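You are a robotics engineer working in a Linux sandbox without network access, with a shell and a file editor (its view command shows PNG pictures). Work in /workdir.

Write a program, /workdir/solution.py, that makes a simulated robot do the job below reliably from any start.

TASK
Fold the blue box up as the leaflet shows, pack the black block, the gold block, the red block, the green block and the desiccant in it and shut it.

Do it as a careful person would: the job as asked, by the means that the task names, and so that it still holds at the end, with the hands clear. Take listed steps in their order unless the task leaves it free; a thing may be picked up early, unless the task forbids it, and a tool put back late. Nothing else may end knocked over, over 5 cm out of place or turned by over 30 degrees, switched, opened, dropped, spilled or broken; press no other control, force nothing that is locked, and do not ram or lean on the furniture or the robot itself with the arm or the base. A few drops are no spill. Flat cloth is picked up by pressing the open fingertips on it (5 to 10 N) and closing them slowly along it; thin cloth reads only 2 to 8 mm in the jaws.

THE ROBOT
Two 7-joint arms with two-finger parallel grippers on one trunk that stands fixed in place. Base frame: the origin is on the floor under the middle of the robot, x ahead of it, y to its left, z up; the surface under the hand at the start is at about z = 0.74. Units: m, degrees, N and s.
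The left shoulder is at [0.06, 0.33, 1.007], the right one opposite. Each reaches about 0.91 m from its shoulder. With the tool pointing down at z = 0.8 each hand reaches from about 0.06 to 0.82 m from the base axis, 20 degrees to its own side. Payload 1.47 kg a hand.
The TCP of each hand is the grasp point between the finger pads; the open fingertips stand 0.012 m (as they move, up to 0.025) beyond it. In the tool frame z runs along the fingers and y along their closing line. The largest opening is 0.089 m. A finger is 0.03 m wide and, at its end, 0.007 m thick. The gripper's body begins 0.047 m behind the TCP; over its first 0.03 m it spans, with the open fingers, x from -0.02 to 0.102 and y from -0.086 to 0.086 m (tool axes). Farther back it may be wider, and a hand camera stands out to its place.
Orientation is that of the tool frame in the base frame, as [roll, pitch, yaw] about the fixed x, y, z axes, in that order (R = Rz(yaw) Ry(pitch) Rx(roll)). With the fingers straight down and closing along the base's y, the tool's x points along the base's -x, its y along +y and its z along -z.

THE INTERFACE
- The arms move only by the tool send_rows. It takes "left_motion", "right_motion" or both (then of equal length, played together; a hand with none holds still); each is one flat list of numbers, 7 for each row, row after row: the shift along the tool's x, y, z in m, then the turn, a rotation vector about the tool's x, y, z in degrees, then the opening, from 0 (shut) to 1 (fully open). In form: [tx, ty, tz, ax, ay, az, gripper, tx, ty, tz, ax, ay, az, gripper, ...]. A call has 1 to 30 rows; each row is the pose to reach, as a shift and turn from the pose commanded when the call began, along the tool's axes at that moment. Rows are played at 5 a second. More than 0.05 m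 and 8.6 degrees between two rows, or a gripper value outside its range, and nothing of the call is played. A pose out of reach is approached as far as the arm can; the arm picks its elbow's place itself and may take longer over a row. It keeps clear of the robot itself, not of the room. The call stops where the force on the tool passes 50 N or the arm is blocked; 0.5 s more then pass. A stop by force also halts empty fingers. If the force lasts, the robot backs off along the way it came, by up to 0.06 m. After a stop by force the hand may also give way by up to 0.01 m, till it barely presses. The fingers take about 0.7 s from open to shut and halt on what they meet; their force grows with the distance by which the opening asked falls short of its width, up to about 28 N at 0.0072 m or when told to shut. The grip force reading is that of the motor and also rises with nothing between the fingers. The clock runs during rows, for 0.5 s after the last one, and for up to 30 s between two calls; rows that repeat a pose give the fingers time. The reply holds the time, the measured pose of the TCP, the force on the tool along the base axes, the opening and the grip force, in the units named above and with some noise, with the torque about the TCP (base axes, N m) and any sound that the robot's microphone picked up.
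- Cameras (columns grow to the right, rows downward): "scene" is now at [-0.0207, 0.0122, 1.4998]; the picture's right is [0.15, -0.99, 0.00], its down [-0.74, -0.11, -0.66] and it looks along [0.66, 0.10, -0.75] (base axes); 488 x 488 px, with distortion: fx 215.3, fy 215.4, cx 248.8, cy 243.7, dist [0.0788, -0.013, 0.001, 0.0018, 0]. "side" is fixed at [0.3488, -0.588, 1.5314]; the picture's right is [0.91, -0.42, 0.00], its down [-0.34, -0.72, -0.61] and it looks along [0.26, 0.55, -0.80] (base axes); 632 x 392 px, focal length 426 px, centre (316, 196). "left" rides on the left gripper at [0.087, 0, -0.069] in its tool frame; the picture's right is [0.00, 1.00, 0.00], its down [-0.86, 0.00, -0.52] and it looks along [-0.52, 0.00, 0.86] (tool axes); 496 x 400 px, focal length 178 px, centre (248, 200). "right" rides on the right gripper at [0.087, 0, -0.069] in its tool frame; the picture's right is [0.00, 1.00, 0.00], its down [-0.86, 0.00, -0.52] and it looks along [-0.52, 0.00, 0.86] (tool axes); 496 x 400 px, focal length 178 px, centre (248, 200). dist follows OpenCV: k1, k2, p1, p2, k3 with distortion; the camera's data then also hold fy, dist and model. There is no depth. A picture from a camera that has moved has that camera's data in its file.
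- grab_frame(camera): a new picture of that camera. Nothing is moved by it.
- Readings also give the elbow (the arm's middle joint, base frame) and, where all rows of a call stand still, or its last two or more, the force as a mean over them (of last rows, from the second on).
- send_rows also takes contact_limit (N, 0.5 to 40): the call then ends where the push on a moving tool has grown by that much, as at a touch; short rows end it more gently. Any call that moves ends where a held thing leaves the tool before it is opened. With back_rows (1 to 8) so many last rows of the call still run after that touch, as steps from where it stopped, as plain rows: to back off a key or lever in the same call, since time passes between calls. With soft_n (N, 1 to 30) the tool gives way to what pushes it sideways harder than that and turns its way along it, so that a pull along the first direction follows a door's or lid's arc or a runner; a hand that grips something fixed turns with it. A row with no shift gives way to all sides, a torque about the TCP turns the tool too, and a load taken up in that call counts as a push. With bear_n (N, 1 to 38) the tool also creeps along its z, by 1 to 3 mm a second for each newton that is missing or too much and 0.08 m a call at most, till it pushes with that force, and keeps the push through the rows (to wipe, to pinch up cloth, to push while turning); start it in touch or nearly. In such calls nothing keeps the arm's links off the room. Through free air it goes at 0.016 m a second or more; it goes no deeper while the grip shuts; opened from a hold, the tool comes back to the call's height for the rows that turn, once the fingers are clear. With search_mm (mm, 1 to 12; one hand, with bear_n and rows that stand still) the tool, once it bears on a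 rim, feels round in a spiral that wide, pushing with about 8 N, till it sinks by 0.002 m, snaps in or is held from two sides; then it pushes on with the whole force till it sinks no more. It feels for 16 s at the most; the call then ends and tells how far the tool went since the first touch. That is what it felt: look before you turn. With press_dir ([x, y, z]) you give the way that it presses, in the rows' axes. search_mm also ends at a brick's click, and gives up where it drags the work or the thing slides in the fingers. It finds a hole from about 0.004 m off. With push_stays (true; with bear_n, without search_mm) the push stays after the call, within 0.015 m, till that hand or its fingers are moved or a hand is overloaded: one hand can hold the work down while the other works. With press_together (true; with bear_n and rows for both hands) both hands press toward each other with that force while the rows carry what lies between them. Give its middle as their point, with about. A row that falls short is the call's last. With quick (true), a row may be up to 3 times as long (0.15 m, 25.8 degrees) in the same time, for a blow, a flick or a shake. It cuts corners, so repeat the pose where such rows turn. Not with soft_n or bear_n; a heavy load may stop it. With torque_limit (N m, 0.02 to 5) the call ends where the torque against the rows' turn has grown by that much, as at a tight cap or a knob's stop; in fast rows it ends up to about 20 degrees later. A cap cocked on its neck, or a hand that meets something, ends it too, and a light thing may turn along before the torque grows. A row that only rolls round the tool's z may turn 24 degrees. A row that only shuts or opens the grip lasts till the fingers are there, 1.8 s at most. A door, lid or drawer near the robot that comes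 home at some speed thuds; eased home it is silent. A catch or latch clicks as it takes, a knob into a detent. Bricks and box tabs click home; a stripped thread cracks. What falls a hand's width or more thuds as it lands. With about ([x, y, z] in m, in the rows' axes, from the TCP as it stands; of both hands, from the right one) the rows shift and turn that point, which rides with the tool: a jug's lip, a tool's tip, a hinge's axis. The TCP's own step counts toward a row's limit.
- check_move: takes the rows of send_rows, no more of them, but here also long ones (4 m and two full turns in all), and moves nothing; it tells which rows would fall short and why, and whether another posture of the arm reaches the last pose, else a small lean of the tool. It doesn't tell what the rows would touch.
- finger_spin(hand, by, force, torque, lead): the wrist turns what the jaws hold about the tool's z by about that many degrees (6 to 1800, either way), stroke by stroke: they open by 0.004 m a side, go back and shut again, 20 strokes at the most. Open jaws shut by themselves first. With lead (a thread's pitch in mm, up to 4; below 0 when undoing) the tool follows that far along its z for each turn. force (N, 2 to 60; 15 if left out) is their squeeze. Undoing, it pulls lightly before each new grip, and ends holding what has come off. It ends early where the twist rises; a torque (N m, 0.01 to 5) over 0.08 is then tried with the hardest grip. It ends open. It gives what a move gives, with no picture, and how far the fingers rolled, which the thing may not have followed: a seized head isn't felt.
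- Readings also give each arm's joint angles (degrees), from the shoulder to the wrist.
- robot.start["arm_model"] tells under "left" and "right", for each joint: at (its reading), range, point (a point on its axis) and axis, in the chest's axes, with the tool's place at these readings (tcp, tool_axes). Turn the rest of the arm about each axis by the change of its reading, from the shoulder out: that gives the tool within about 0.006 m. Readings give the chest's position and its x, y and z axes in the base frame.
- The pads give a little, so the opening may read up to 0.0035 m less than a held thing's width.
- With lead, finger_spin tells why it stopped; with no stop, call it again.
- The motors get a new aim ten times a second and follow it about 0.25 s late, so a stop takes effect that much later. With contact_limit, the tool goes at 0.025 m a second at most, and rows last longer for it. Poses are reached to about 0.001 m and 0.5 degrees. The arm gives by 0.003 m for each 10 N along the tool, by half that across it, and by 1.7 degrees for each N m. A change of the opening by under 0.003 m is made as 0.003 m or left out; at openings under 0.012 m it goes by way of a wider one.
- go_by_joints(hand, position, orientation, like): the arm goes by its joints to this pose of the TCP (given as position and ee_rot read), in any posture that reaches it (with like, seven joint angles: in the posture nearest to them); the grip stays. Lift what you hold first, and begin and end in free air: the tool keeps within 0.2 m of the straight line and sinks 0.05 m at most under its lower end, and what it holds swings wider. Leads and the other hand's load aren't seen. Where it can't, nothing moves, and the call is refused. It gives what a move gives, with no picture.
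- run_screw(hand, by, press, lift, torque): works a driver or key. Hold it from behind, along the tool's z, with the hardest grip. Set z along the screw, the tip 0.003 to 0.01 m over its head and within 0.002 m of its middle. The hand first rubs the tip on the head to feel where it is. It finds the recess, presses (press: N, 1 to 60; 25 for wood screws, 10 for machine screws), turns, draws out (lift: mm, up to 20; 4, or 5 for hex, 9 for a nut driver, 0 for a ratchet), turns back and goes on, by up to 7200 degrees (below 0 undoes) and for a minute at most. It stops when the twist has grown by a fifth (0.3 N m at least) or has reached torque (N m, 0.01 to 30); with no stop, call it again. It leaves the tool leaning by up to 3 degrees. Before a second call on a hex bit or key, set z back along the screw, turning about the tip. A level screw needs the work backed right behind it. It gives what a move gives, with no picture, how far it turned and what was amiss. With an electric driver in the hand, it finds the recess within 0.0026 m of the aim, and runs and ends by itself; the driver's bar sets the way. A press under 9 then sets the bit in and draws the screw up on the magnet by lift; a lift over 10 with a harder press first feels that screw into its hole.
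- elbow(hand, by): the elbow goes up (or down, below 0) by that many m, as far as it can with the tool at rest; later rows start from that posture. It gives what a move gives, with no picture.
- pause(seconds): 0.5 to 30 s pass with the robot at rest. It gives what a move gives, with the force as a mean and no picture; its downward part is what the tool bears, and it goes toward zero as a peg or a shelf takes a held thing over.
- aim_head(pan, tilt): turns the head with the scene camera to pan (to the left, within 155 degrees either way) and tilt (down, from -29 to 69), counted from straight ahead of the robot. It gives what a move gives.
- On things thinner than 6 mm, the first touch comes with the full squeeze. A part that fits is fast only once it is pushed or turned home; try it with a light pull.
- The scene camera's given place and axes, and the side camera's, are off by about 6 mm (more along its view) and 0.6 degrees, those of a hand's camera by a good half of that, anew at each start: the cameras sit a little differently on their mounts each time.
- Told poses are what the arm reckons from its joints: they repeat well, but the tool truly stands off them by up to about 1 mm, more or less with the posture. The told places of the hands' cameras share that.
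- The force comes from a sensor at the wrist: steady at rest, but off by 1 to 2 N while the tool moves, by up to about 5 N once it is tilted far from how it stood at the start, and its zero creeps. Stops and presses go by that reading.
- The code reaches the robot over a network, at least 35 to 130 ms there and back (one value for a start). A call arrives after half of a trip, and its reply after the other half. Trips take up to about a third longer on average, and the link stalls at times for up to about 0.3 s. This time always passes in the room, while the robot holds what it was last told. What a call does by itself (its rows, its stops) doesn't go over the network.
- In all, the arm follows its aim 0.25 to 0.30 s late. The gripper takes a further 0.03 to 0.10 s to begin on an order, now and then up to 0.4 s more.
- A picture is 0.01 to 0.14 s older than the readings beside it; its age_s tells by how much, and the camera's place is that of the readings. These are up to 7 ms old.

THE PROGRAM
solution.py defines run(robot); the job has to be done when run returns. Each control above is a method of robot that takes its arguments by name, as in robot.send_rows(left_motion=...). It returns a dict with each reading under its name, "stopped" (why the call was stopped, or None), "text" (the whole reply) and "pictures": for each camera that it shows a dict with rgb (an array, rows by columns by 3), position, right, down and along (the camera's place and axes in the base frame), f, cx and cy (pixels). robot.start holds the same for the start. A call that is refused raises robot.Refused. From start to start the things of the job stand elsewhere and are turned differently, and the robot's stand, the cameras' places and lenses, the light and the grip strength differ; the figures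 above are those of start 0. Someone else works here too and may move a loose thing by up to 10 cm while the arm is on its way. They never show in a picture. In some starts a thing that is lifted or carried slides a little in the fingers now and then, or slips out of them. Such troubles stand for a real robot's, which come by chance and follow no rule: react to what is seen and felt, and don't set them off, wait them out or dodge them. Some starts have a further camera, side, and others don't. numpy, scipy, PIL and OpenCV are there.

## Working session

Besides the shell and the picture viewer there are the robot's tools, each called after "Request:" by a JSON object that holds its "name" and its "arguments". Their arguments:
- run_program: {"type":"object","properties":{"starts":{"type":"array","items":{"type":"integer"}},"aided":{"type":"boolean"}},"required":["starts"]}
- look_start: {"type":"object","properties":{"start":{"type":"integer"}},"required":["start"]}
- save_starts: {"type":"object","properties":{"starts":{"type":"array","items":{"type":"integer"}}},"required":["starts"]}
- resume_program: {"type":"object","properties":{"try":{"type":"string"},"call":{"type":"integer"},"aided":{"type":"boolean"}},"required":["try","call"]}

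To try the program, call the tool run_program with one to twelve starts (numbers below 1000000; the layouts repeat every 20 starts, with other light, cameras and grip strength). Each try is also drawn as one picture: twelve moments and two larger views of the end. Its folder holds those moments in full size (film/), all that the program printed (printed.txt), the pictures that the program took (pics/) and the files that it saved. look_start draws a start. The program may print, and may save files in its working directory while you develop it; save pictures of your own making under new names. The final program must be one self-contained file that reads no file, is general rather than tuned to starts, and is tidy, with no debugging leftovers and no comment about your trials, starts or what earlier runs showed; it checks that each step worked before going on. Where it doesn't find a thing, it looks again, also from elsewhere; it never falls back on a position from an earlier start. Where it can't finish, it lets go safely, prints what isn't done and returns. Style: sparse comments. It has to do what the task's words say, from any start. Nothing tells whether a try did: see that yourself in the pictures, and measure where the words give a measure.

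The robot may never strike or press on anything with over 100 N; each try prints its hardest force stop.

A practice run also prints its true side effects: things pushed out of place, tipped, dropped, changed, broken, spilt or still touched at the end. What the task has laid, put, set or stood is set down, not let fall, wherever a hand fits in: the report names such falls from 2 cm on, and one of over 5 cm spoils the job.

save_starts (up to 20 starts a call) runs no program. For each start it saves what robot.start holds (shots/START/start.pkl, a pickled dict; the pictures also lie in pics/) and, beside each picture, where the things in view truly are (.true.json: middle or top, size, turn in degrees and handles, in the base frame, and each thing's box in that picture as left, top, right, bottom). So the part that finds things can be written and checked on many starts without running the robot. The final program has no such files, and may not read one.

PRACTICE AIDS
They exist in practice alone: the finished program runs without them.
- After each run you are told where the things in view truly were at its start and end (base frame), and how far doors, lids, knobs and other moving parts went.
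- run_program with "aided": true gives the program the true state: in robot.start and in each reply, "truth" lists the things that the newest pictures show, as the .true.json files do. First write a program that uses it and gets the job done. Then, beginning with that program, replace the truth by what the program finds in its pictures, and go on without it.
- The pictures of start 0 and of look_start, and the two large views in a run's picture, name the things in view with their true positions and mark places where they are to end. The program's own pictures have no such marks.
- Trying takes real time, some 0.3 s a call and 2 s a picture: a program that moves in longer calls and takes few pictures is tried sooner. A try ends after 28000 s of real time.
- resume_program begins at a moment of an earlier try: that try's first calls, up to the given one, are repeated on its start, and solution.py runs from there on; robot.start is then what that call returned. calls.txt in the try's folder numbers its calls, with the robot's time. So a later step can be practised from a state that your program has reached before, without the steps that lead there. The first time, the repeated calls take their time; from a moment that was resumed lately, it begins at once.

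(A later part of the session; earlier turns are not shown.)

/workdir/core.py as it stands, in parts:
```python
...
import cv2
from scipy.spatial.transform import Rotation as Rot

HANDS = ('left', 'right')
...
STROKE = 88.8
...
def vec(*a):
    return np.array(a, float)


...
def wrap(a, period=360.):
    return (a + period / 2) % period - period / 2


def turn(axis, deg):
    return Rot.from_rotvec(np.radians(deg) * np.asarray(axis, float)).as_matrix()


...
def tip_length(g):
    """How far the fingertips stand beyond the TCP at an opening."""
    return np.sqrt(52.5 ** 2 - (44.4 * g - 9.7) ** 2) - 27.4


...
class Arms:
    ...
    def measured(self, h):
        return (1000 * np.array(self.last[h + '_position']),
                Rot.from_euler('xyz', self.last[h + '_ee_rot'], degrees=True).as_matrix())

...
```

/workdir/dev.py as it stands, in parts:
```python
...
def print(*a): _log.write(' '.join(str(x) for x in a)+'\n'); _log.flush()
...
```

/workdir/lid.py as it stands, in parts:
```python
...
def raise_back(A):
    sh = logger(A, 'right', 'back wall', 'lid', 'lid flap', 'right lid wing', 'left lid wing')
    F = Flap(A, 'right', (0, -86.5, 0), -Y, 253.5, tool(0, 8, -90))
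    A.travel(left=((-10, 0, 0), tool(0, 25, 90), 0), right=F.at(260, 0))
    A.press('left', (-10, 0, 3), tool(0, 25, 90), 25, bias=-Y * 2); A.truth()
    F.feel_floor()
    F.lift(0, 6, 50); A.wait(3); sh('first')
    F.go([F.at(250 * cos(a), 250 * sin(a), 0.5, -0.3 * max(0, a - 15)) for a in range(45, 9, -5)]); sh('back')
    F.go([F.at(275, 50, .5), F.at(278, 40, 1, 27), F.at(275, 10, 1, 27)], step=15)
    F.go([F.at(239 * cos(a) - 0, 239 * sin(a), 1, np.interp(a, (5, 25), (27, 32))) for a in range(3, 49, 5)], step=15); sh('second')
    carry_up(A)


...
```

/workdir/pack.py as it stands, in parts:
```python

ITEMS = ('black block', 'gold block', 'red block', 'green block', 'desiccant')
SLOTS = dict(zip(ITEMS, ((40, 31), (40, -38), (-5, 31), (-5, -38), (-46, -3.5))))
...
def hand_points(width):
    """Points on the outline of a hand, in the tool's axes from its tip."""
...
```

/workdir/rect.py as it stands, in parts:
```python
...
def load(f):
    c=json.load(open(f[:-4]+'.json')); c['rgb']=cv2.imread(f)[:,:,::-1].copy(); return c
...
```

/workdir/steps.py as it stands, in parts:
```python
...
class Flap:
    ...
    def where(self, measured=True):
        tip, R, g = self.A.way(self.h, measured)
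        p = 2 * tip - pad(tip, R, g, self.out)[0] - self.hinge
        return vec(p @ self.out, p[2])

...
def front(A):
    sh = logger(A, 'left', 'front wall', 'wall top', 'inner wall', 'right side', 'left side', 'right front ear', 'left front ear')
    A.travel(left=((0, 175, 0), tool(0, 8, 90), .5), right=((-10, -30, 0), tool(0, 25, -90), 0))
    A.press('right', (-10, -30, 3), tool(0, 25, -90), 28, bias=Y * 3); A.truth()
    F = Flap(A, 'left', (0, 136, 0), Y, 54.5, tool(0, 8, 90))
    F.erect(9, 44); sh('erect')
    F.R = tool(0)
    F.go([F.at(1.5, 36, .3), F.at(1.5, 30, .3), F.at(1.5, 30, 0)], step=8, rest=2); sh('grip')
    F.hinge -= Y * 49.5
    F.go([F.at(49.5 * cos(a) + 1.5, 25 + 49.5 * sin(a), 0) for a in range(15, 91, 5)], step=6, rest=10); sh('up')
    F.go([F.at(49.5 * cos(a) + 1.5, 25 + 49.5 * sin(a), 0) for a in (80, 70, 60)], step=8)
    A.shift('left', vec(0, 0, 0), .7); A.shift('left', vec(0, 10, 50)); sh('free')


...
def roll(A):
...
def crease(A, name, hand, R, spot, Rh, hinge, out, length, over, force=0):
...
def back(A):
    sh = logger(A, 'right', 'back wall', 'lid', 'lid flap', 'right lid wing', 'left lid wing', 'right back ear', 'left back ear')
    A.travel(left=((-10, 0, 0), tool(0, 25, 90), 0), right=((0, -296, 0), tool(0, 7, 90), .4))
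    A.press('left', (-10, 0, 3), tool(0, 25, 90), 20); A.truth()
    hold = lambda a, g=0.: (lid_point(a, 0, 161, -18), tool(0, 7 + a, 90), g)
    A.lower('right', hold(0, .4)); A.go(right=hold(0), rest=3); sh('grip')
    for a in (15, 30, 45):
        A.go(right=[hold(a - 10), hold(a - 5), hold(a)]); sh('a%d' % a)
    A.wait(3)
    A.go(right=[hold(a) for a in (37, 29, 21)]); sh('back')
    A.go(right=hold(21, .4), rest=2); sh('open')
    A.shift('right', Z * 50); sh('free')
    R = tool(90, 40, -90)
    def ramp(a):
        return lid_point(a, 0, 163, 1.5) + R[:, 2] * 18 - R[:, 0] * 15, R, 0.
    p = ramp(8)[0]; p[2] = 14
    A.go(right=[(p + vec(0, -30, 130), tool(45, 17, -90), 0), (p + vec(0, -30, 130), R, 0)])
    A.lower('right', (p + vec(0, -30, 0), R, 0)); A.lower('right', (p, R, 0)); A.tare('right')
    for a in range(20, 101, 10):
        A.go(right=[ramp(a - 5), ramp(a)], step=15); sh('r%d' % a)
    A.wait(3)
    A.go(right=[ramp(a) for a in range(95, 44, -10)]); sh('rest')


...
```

View /workdir/v/a.png

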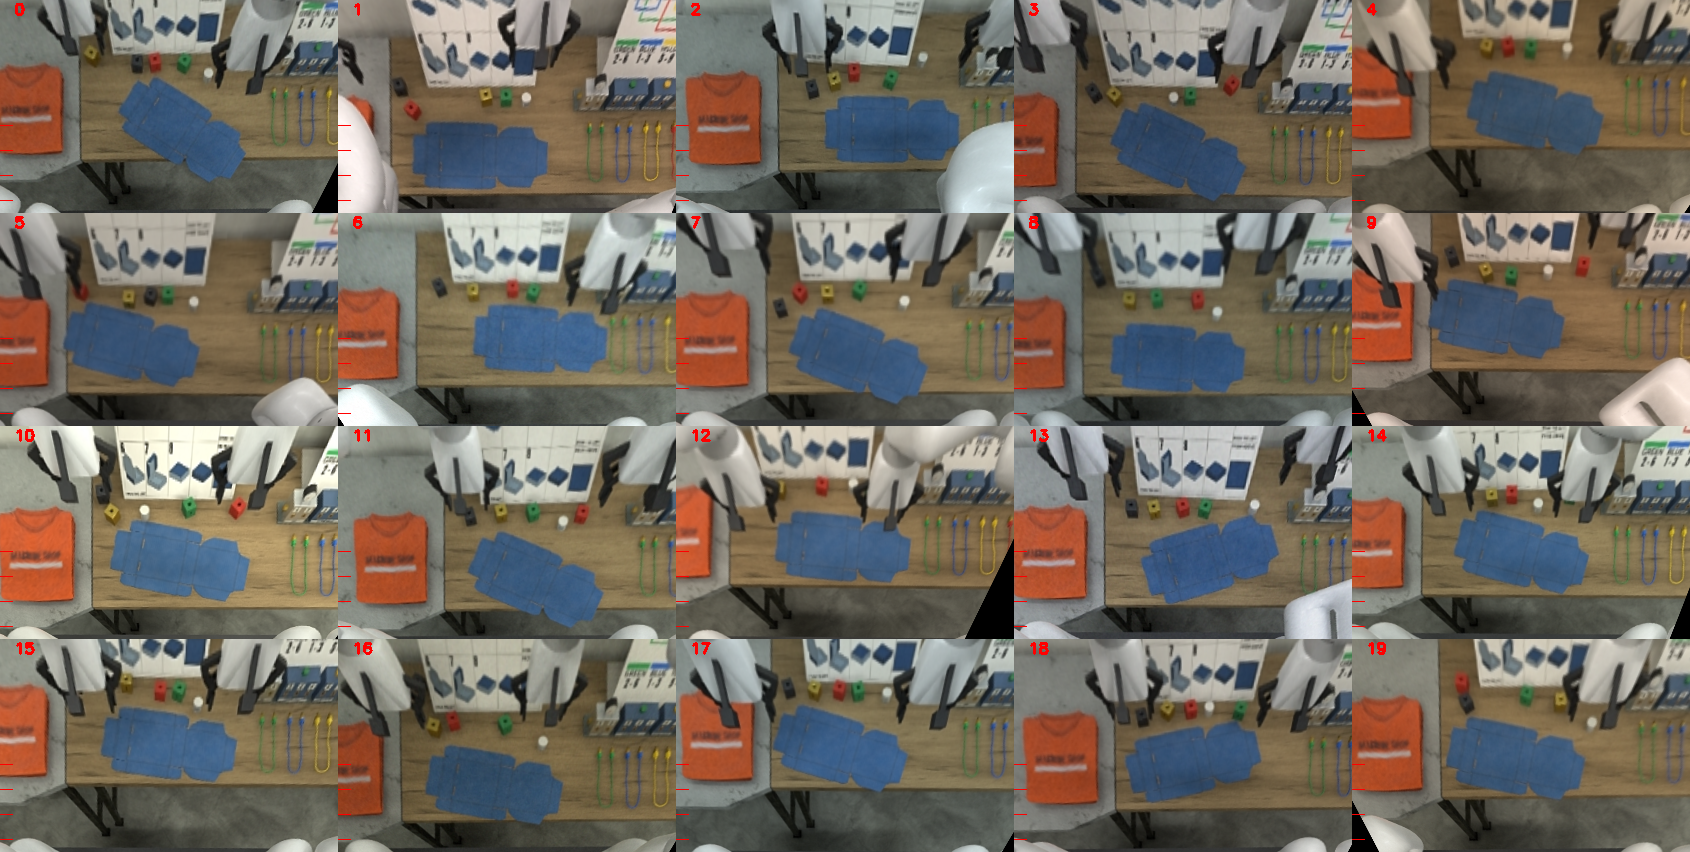

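```bash
cd /workdir && mkdir -p old && cp core.py dev.py steps.py lid.py pack.py st.py old/ && cat > eyes.py <<'EOF'


# ---------------------------------------------------------------- the blank as a hinged model

SIDE = {1: 'far', -1: 'near'}
END = {1: 'front', -1: 'back'}


def blank():
    """Each panel's parent and flat outline, which begins with its crease. u runs across, v to the front."""
    strip = lambda a, b, root, end: [(-root, a), (root, a), (end, b), (-end, b)]
    panels = {'base': (None, strip(-86.5, 86.5, 81.5, 81.5)),
              'front wall': ('base', strip(86.5, 136, 82, 82)),
              'wall top': ('front wall', strip(136, 143, 82, 82)),
              'inner wall': ('wall top', strip(143, 190.5, 78.5, 76)),
              'back wall': ('base', strip(-86.5, -135.5, 81.5, 81.5)),
              'lid': ('back wall', strip(-135.5, -298.5, 77.5, 77.5)),
              'flap': ('lid', strip(-298.5, -340, 73, 61))}
    for s, side in SIDE.items():
        for name, parent, outline in (
                (' side', 'base', [(81.5, -83.5), (81.5, 84.5), (129.5, 84.5), (129.5, -83.5)]),
                (' front ear', side + ' side', [(84.5, 84.5), (128.5, 84.5), (128.5, 124), (118, 144), (84.5, 144)]),
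                (' back ear', side + ' side', [(84.5, -83.5), (128.5, -83.5), (128.5, -119), (118.5, -139), (84.5, -139)]),
                (' wing', 'lid', [(77.5, -141), (77.5, -291), (118.5, -276), (118.5, -185), (106, -162), (92, -149)])):
            panels[side + name] = parent, [(s * u, v) for u, v in outline]
    return panels


class Panel:
    def __init__(self, parent, outline):
        self.parent = parent
        self.corners = np.c_[outline, np.full(len(outline), 1.5)]
        self.edges = np.roll(self.corners, -1, 0) - self.corners
        normals = np.cross(self.edges, Z) / np.linalg.norm(self.edges, axis=1)[:, None]
        self.normals = normals * np.sign(normals[0] @ (self.corners[0] - self.corners.mean(0)))
        self.limits = (self.normals * self.corners).sum(1)
        self.axis = np.cross(Z, self.normals[0])
        rim = [(c + e * t, n) for c, e, n in zip(self.corners, self.edges, self.normals)
               for t in np.linspace(0, 1, int(np.linalg.norm(e) / 6) + 2)[1:-1]]
        self.rim, self.outward = np.array(rim).transpose(1, 0, 2)

    def holds(self, points):
        return (points @ self.normals.T <= self.limits).all(1)


PANELS = {name: Panel(*shape) for name, shape in blank().items()}
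for _panel in PANELS.values():
    _panel.cut = ~np.any([p.holds(_panel.rim + 3.5 * _panel.outward) for p in PANELS.values()], 0)


def frames(state):
    """Turn and shift that take each panel from the flat blank to where it is."""
    out = {'base': (turn(Z, state['yaw']), vec(state['x'], state['y'], state['z']))}
    for name, panel in PANELS.items():
        if panel.parent:
            (R, t), Q = out[panel.parent], turn(panel.axis, state[name])
            out[name] = R @ Q, t + R @ (panel.corners[0] - Q @ panel.corners[0])
    return out


def hits(poses, eye, points, beyond):
    """Which rays from the eye meet a panel before the points, or at all."""
    met = np.zeros(len(points), bool)
    for name, (R, t) in poses.items():
        start, rays = (eye - t) @ R, (points - eye) @ R
        k = (1.5 - start[2]) / np.where(abs(rays[:, 2]) < 1e-6, 1e-6, rays[:, 2])
        met |= (k > 0) & (beyond | (k < 0.995)) & PANELS[name].holds(start + k[:, None] * rays)
    return met


class View:
    """A picture with its camera; fix is the camera's shift (mm) and turn (degrees) on its mount."""

    def __init__(self, name, picture, width=0., fix=np.zeros(6)):
        self.name, self.fix = name, fix
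        self.rgb = cv2.GaussianBlur(picture['rgb'].astype(np.float32), (0, 0), 0.6)
        self.told = 1000 * np.array(picture['position']), np.array([picture[k] for k in ('right', 'down', 'along')]).T
        self.f, self.centre = vec(picture['f'], picture.get('fy', picture['f'])), vec(picture['cx'], picture['cy'])
        self.dist = picture.get('dist')
        red, _, blue = self.rgb.transpose(2, 0, 1)
        self.tone = blue - red
        self.blue = np.clip((self.tone / (blue + red + 20) - 0.12) / 0.12, 0, 1)
        self.free = np.ones(red.shape, np.float32)
        if name in HANDS:
            hand = (hand_points(width + 2) + Z * tip_length(width / STROKE) - vec(87, 0, -69)) @ CAMERA_AXES
            finger = (hand[:, 2] > 20) & (hand_points(0)[:, 2] > -62)
            for side in (-1, 1):
                part = hand[finger & (side * hand[:, 0] > 0)]
                hull = cv2.convexHull((part[:, :2] / part[:, 2:] * self.f + self.centre).astype(np.int32))
                cv2.fillConvexPoly(self.free, hull, 0)
            self.free[int(self.centre[1] + 0.66 * self.f[1]):] = 0
        self.free = cv2.erode(self.free, np.ones((9, 9)), borderValue=0)

    def pose(self):
        p, R = self.told
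        return p + R @ self.fix[:3], R @ Rot.from_rotvec(self.fix[3:], degrees=True).as_matrix()

    def project(self, points):
        p, R = self.pose()
        c = (points - p) @ R
        xy = c[..., :2] / np.maximum(c[..., 2:], 1.)
        if self.dist is not None:
            k1, k2, p1, p2, k3 = self.dist
            xy = np.clip(xy, -1.7, 1.7)
            r2 = (xy ** 2).sum(-1, keepdims=True)
            xy = xy * (1 + r2 * (k1 + r2 * (k2 + r2 * k3)) + 2 * (xy @ vec(p2, p1))[..., None]) + r2 * vec(p2, p1)
        return xy * self.f + self.centre - 0.5

    @staticmethod
    def read(image, pixels):
        flat = np.clip(pixels, -9, 9999).astype(np.float32).reshape(len(pixels), -1, 2)
        return cv2.remap(image, flat, None, cv2.INTER_LINEAR).reshape(pixels.shape[:-1] + image.shape[2:])

    def across(self, points, along, outward):
        """Pixels of edge points and the directions that lead out of the edge there."""
        at = self.project(points)
        tangent = self.project(points + along) - at
        normal = tangent[:, ::-1] * (1, -1) / (np.linalg.norm(tangent, axis=1, keepdims=True) + 1e-9)
        return at, normal * np.sign(((self.project(points + outward) - at) * normal).sum(1, keepdims=True))

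    def find_edges(self, image, at, normal, reach):
        """Offsets (pixels) to where the image falls most steeply, and how steeply."""
        steps = np.arange(-reach - 1.5, reach + 1.6, 0.5)
        line = at[:, None] + normal[:, None] * steps[:, None]
        profile = self.read(image, line)
        fall = (profile[:, :-4] - profile[:, 4:]) * (self.read(self.free, line[:, 2:-2]) > 0.9)
        i = 1 + (fall * (1 - 0.35 * (steps[2:-2] / reach) ** 2))[:, 1:-1].argmax(1)
        a, b, c = (fall[np.arange(len(i)), i + k] for k in (-1, 0, 1))
        offset = steps[i + 2] + 0.5 * np.clip(0.5 * (c - a) / np.maximum(2 * b - a - c, 1e-3), -1, 1)
        return offset, b * (np.minimum(a, c) > 0)


CAMERA_AXES = np.array([[0, 1, 0], [-0.857, 0, -0.515], [-0.515, 0, 0.857]]).T


def outline(view, state, names=PANELS):
    """Points where a blue face should end in a view: panel, flat point, pixel, direction out."""
    poses, eye = frames(state), view.pose()[0]
    parts = []
    for name in names:
        panel, (R, t) = PANELS[name], poses[name]
        seen_from = (eye - t) @ R - panel.rim
        seen_from /= np.linalg.norm(seen_from, axis=1, keepdims=True)
        flat = panel.rim + 1.5 * np.sign(seen_from[:, 2:]) * Z
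        cut = panel.cut & ((seen_from * panel.outward).sum(1) > 0.45)
        parts.append((np.full(len(flat), list(PANELS).index(name)), flat, flat @ R.T + t, panel.outward @ R.T,
                      np.cross(panel.outward, Z) @ R.T, cut, abs(seen_from[:, 2])))
    index, flat, points, outward, along, cut, facing = map(np.concatenate, zip(*parts))
    at, normal = view.across(points, along, outward)
    bare = ~hits(poses, eye, points + outward * (3.5 / np.maximum(facing, 0.3))[:, None], True)
    keep = (bare | cut) & (facing > 0.12) & ~hits(poses, eye, points, False) & (view.read(view.free, at) > 0.9)
    return index[keep], flat[keep], at[keep], normal[keep]


def fit(views, state, loose, calibrate=False, reaches=(9, 5, 3, 2)):
    """Fits the values named in loose (with their spreads) to the edges in the views."""
    names = list(loose)
    cameras = sorted({v.name for v in views}) if calibrate else []
    spread = np.r_[[loose[n] for n in names], np.tile([4, 4, 4, 0.4, 0.4, 0.4], len(cameras))]
    prior = np.r_[[state[n] for n in names], np.zeros(6 * len(cameras))]

    def apply(x):
        values = prior + spread * x
        for v in views:
            if v.name in cameras:
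                v.fix = values[len(names) + 6 * cameras.index(v.name):][:6]
        return {**state, **dict(zip(names, values))}

    def misfit(x, scale):
        R, t = map(np.array, zip(*frames(apply(x)).values()))
        off = np.concatenate([((v.project(np.einsum('nij,nj->ni', R[i], flat) + t[i]) - goal) * normal).sum(1)
                              for v, i, flat, goal, normal in matches])
        return np.r_[x, np.sign(off) * scale * np.sqrt(np.log1p((off / scale) ** 2))]

    x, share = np.zeros(len(prior)), 0.
    for reach in reaches:
        matches, count = [], 0
        now = apply(x)
        for v in views:
            i, flat, at, normal = outline(v, now)
            if len(i):
                offset, fall = v.find_edges(v.tone, at, normal, reach)
                goal = at + normal * offset[:, None]
                good = (fall > 16) & (v.read(v.blue, goal - 2 * normal) > 0.5)
                matches.append((v, i[good], flat[good], goal[good], normal[good]))
                count += len(i)
        if sum(len(m[1]) for m in matches) < 25:
            return state, 0.
        result = least_squares(misfit, x, args=(0.25 * reach,), max_nfev=12)
        x, share = result.x, (abs(result.fun[len(x):]) < 0.62).sum() / count
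    return apply(x), share


GRID = np.stack(np.meshgrid(np.arange(100, 1050, 4.), np.arange(-800, 800, 4.), 0., indexing='ij'), -1)[:, :, 0]


def search(views, state, yaws):
    """Where on the table the box, folded as in state, covers the most blue."""
    maps = []
    for v in views:
        pixels = v.project(GRID + Z * (state['z'] + 3))
        maps.append(v.read((v.blue - 0.4 * (v.tone < -25)) * v.free, pixels))
    best = (0., state)
    for yaw in yaws:
        score = 0.
        for v, seen in zip(views, maps):
            eye, shade = v.pose()[0], np.zeros((201, 201), np.float32)
            for name, (R, t) in frames({**state, 'yaw': yaw}).items():
                rays = PANELS[name].corners @ R.T + t - eye
                ground = eye + rays * (state['z'] + 3 - eye[2]) / np.minimum(rays[:, 2:], -20)
                cv2.fillConvexPoly(shade, np.int32((ground[:, 1::-1] - (state['y'], state['x'])) / 4 + 100.5), 1)
            score = score + cv2.filter2D(seen, -1, shade, borderType=cv2.BORDER_CONSTANT)
        cell = np.unravel_index(score.argmax(), score.shape)
        if score[cell] > best[0]:
            best = score[cell], {**state, 'x': GRID[cell][0], 'y': GRID[cell][1], 'yaw': yaw}
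    return best[1], 16 * best[0]


def scan(views, state, name, angles):
    """The angle of a crease at which the edges of its panel, and of those on it, show best."""
    names = [name]
    for child, panel in PANELS.items():
        if panel.parent in names:
            names.append(child)
    scores = []
    for angle in angles:
        score = 0.
        for v in views:
            _, _, at, normal = outline(v, {**state, name: angle}, names)
            if len(at):
                fall = v.find_edges(v.tone, at, normal, 1)[1]
                score += (np.clip(fall / 30, 0, 1) * v.read(v.blue, at - 2 * normal) - 0.25).sum()
        scores.append(score)
    return angles[int(np.argmax(scores))], max(scores)
EOF
sed -i 's/^from scipy.spatial.transform import Rotation as Rot/from scipy.optimize import least_squares\nfrom scipy.spatial.transform import Rotation as Rot/' core.py
cat > t_common.py <<'EOF'
import json,glob,pickle,time,sys
exec(open('core.py').read()+open('pack.py').read().split('def gap')[0]+open('eyes.py').read())
def truth(d):
    T={}
    for f in sorted(glob.glob(d)):
        t=json.load(open(f)); t=t if isinstance(t,list) else t.get('things',t)
        for x in t: T[x['name']]=x
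    return T
FLAT={**{n:0. for n in PANELS},'x':480.,'y':0.,'z':740.,'yaw':0.}
def draw(v,state,k=2):
    im=cv2.resize((v.rgb*(0.6+0.4*v.free[...,None]))[...,::-1].astype('u1'),None,fx=k,fy=k,interpolation=cv2.INTER_CUBIC)
    for p in outline(v,state)[2]: cv2.circle(im,tuple(np.int32((p+.5)*k*8-4)),8,(0,0,255),-1,cv2.LINE_AA,3)
    return im
EOF
cat > t1.py <<'EOF'
exec(open('t_common.py').read())
ims=[]
for n in range(20):
    s=pickle.load(open(f'shots/{n}/start.pkl','rb')); b=truth(f'shots/{n}/pics/*.true.json')['blue box']
    V=[View(k,p,89.) for k,p in s['pictures'].items() if k!='side']
    t=time.time(); st,sc=search(V,FLAT,np.arange(-60,61,3.)); t1=time.time()
    H=[v for v in V if v.name!='scene']
    st2,sh=fit(H,st,dict(x=20,y=20,yaw=5),True)
    e=lambda st:np.round([st['x']-1000*b['centre'][0],st['y']-1000*b['centre'][1],wrap(st['yaw']-b['yaw']+180)],1)
    print(n,e(st),int(sc),e(st2),'%.2f'%sh,'%.1f %.1f'%(t1-t,time.time()-t1))
    if n in(0,12): ims+=[draw(v,st2) for v in H]
cv2.imwrite('v/a.png',np.vstack([np.hstack(ims[:2]),np.hstack(ims[2:])]))
EOF
python3 t1.py
```

```text
0 [-1.  1.  0.] 294666 [-1.9  1.4  0. ] 0.96 0.6 0.1
1 [ 4. -2. -1.] 269910 [ 1.1 -2.  -0.1] 0.91 0.6 0.2
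2 [-3.  1.  1.] 331444 [-0.5 -0.6 -0.1] 0.96 0.6 0.2
3 [ 2.  3. -1.] 335227 [-1.6 -0.3 -0.1] 0.96 0.6 0.2
4 [ 0. -1. -2.] 309343 [-0.2 -0.9  0. ] 0.95 0.6 0.2
5 [ 8.  0. -1.] 248397 [2.  0.6 0.4] 1.00 0.6 0.1
6 [-2. -2.  1.] 224130 [ 3.  -4.2  0.2] 0.97 0.6 0.1
7 [ 6. -5.  0.] 334655 [ 1.8 -3.3  0.7] 0.99 0.6 0.1
8 [-3. -3.  1.] 334287 [-2.4 -3.7 -0.3] 0.95 0.6 0.2
9 [ 8. -3. -2.] 285184 [ 0.3 -5.  -0.2] 0.99 0.6 0.2
10 [ 4. -3. -1.] 336045 [-2.  -1.3  0. ] 0.96 0.6 0.2
11 [-3. -3.  0.] 315922 [-2.8 -0.1  0.3] 0.96 0.6 0.2
12 [-1. -2. -1.] 332102 [-1.8 -1.2  0. ] 0.96 0.6 0.1
13 [10. -1. -1.] 313209 [ 4.5 -1.6  0.2] 0.97 0.6 0.2
14 [ 1. -1. -1.] 326196 [-0.3  0.8 -0.2] 0.97 0.6 0.2
15 [ 2.  2. -1.] 328727 [-0.3 -0.6  0.3] 0.97 0.6 0.1
16 [-1.  2.  1.] 339373 [-3.1 -1.5 -0.1] 0.95 0.6 0.2
17 [-6. -3.  1.] 316110 [ 2.1 -2.  -0. ] 0.99 0.6 0.1
18 [-5.  4.  0.] 335125 [-4.2 -2.7 -0.2] 0.97 0.6 0.2
19 [-2. -1.  0.] 287870 [-2.3 -1.  -0. ] 0.96 0.6 0.1
```

View /workdir/v/a.png

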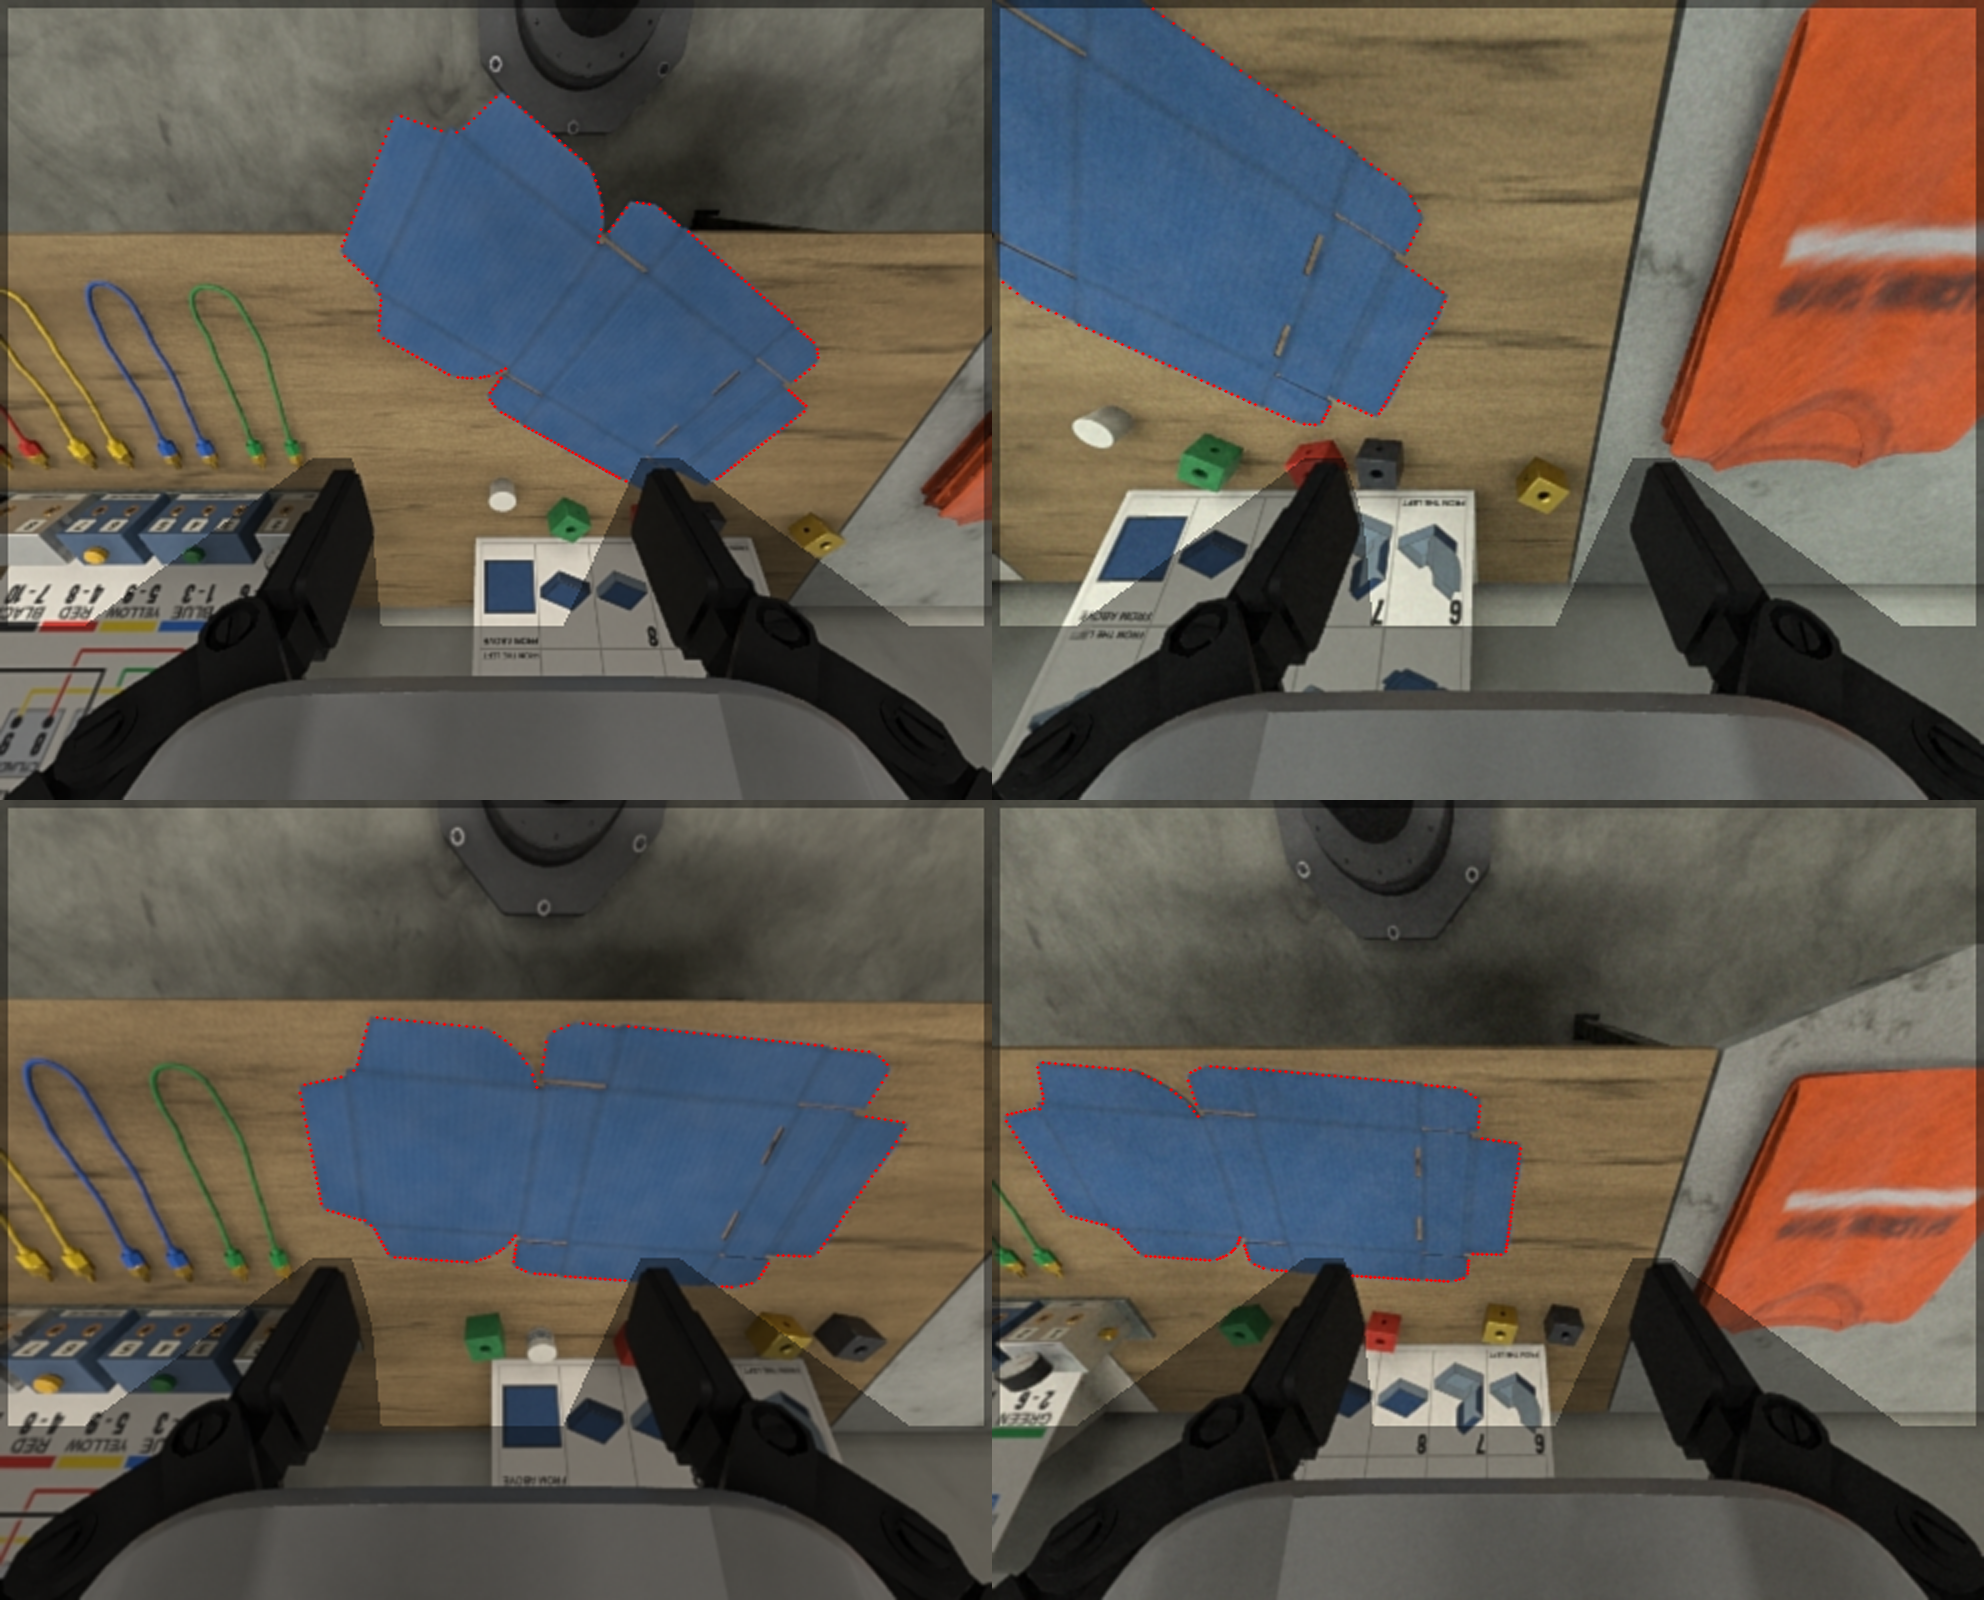

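```bash
cd /workdir && cat > t2.py <<'EOF'
exec(open('t_common.py').read())
import matplotlib; matplotlib.use('Agg'); import matplotlib.pyplot as plt
fig,ax=plt.subplots(1,2,figsize=(17,8.5))
C={'black block':'k','gold block':'orange','red block':'r','green block':'g','desiccant':'c'}
tiles=[]
for n in range(20):
    s=pickle.load(open(f'shots/{n}/start.pkl','rb')); T=truth(f'shots/{n}/pics/*.true.json'); b=T['blue box']
    V=[View(k,p,89.) for k,p in s['pictures'].items() if k in HANDS]
    st={**FLAT,'x':1000*b['centre'][0],'y':1000*b['centre'][1],'yaw':wrap(b['yaw']-180)}
    fit(V,st,{},True)
    col=[]
    for v in V:
        i,f,at,nm=outline(v,st); ring=v.read(v.rgb,at+nm*9); ring=ring[ring[:,0]>ring[:,2]*1.25]; wood=np.median(ring,0)
        def put(px,c,m):
            ok=v.read(v.free,px)>.9
            L=np.log((v.read(v.rgb,px)[ok]+8)/(wood+8))
            ax[0].plot(L[:,0]-L[:,1],L[:,2]-L[:,1],m,color=c,ms=2); ax[1].plot(L[:,2]-(L[:,0]+L[:,1])/2,L[:,1],m,color=c,ms=2)
        P=np.c_[np.random.uniform(st['x']-140,st['x']+150,150),np.random.uniform(-300,300,150),np.full(150,740)]
        px=v.project(P); put(px[v.read(v.tone,px)<-10],'brown','.')
        for k,c in C.items():
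            if k not in T: continue
            m=vec(*T[k]['centre'])*1000; R=turn(Z,T[k]['yaw']); h=14 if k=='desiccant' else 18
            d=np.array([(a,bb,h) for a in(-1,1) for bb in(-1,1)])*(10,10,1)*(1 if k=='desiccant' else (1.3,1.3,1))
            put(v.project(m+d@R.T),c,'o')
            put(v.project(m+np.array([(0,a,-8) for a in(-8,8)])+(v.pose()[0]-m)*(1,1,0)/np.linalg.norm((v.pose()[0]-m)[:2])*19),c,'x')
    print(n,wood.round(),end='; ')
ax[0].grid();ax[1].grid();plt.tight_layout();plt.savefig('v/a.png',dpi=90)
EOF
python3 t2.py
```

```text
Traceback (most recent call last):
  File "/workdir/t2.py", line 2, in <module>
    import matplotlib; matplotlib.use('Agg'); import matplotlib.pyplot as plt
    ^^^^^^^^^^^^^^^^^
ModuleNotFoundError: No module named 'matplotlib'
```

View /workdir/v/a.png

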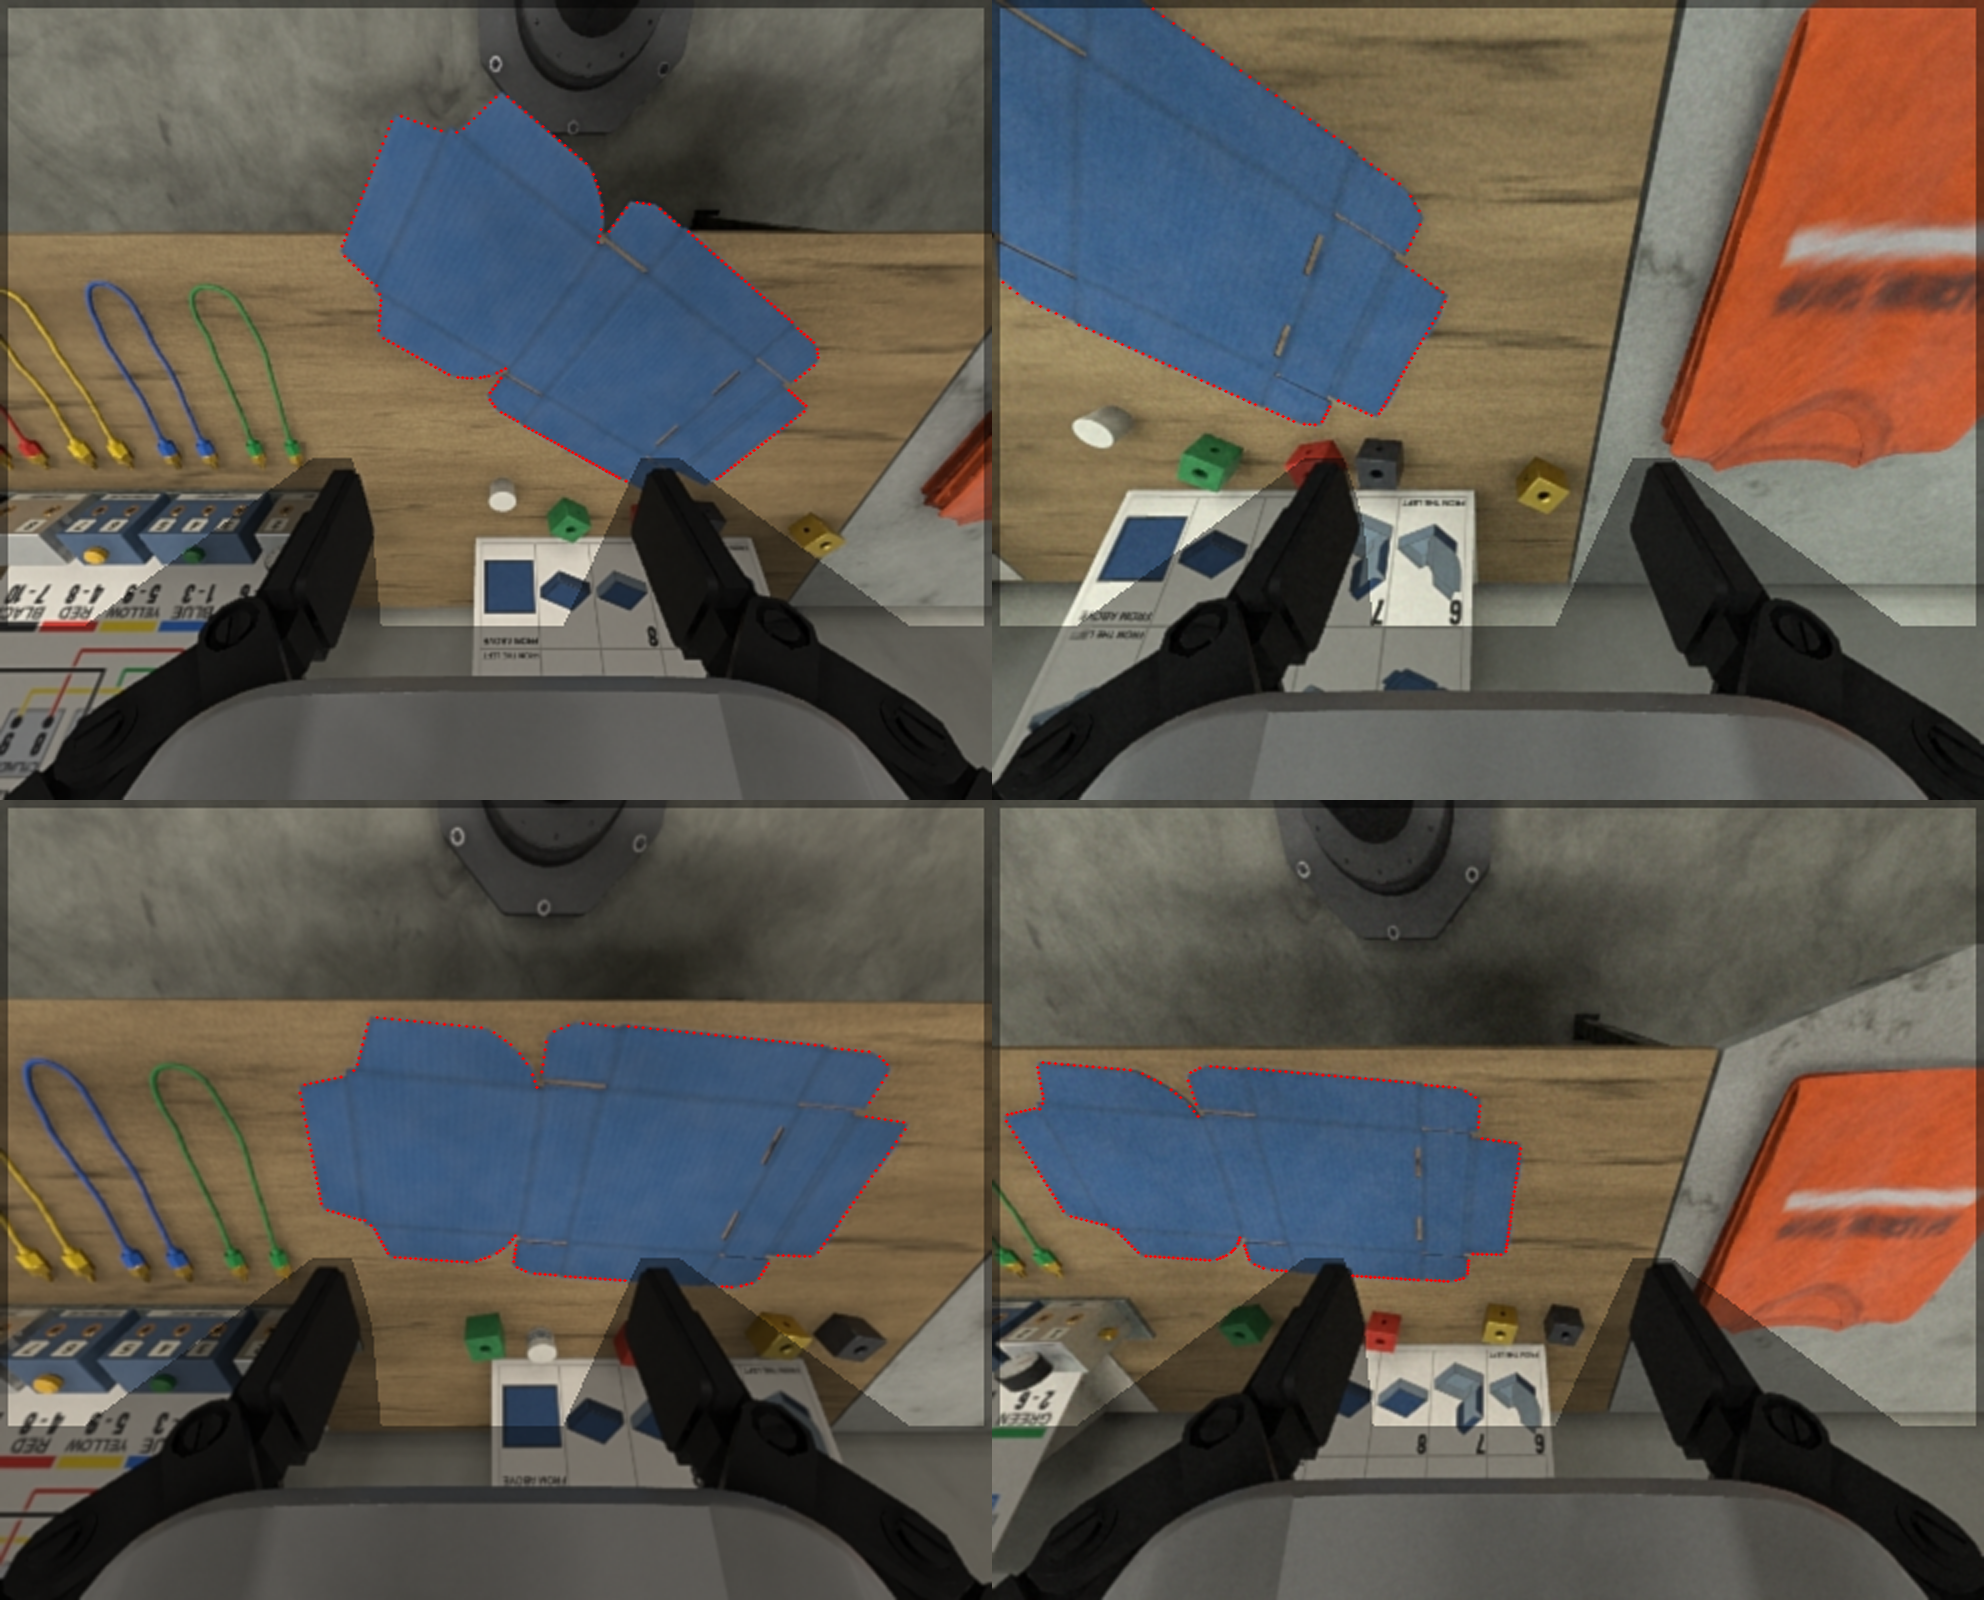

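```bash
cd /workdir && python3 - <<'EOF'
s=open('t2.py').read()
s=s.replace("import matplotlib; matplotlib.use('Agg'); import matplotlib.pyplot as plt\nfig,ax=plt.subplots(1,2,figsize=(17,8.5))\n","D={}\n")
i=s.index("            ax[0].plot"); j=s.index("\n",i)
s=s[:i]+"            D.setdefault((c,m),[]).extend(np.c_[L[:,0]-L[:,1],L[:,2]-L[:,1],L[:,1]])"+s[j:]
s=s[:s.index("ax[0].grid")]+"""print()
for k,d in D.items():
    q=np.percentile(d,[3,15,50,85,97],axis=0).T.round(2); print(k,len(d),'r-g',q[0],'b-g',q[1],'g',q[2])
"""
s=s.replace("        P=np.c_","        put(at-nm*9,'blue','.')\n        P=np.c_")
open('t2.py','w').write(s)
EOF
python3 t2.py
```

```text
0 [142. 123.  86.]; 1 [155. 131.  93.]; 2 [113.  95.  65.]; 3 [108.  90.  66.]; 4 [105.  85.  59.]; 5 [123. 106.  79.]; 6 [138. 119.  86.]; 7 [108.  95.  69.]; 8 [139. 128.  97.]; 9 [106.  86.  59.]; 10 [122. 104.  71.]; 11 [135. 116.  82.]; 12 [128. 107.  75.]; 13 [161. 138. 102.]; 14 [157. 136.  95.]; 15 [108.  84.  55.]; 16 [169. 147. 101.]; 17 [114.  96.  67.]; 18 [119.  99.  71.]; 19 [116.  93.  62.]; 
('blue', '.') 8070 r-g [-0.55 -0.53 -0.51 -0.48 -0.45] b-g [0.57 0.6  0.62 0.64 0.65] g [-0.28 -0.23 -0.17 -0.11 -0.06]
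('brown', '.') 1699 r-g [-0.1  -0.01 -0.    0.01  0.03] b-g [-0.05 -0.02 -0.    0.02  0.22] g [-0.27 -0.1  -0.    0.1   0.16]
('k', 'o') 130 r-g [-0.18 -0.18 -0.16 -0.12 -0.08] b-g [0.19 0.23 0.29 0.32 0.33] g [-0.79 -0.67 -0.62 -0.54 -0.45]
('k', 'x') 75 r-g [-0.13 -0.12 -0.09 -0.06 -0.02] b-g [0.1  0.18 0.23 0.28 0.3 ] g [-1.37 -1.29 -1.13 -1.05 -0.96]
('orange', 'o') 129 r-g [-0.04 -0.03 -0.02 -0.01 -0.  ] b-g [-0.54 -0.51 -0.45 -0.37 -0.25] g [0.03 0.1  0.16 0.21 0.31]
('orange', 'x') 71 r-g [0.03 0.08 0.11 0.12 0.16] b-g [-0.84 -0.78 -0.7  -0.59 -0.45] g [-0.67 -0.58 -0.48 -0.4  -0.35]
('r', 'o') 97 r-g [0.64 0.71 0.81 0.86 0.89] b-g [0.07 0.08 0.11 0.13 0.15] g [-0.73 -0.64 -0.58 -0.51 -0.43]
('r', 'x') 59 r-g [0.71 0.84 0.89 0.94 0.99] b-g [-0.1  -0.05 -0.01  0.03  0.05] g [-1.23 -1.09 -1.02 -0.93 -0.82]
('g', 'o') 119 r-g [-0.87 -0.86 -0.81 -0.72 -0.66] b-g [-0.2  -0.18 -0.17 -0.14 -0.11] g [0.03 0.06 0.1  0.13 0.19]
('g', 'x') 64 r-g [-0.97 -0.87 -0.8  -0.7  -0.6 ] b-g [-0.27 -0.25 -0.23 -0.2  -0.17] g [-0.59 -0.47 -0.35 -0.22 -0.16]
('c', 'o') 119 r-g [-0.15 -0.15 -0.14 -0.13 -0.11] b-g [0.2  0.22 0.24 0.25 0.28] g [0.46 0.53 0.58 0.64 0.68]
('c', 'x') 60 r-g [-0.15 -0.1  -0.05 -0.02 -0.  ] b-g [0.01 0.04 0.09 0.19 0.24] g [-0.25 -0.19 -0.1  -0.02  0.03]
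```

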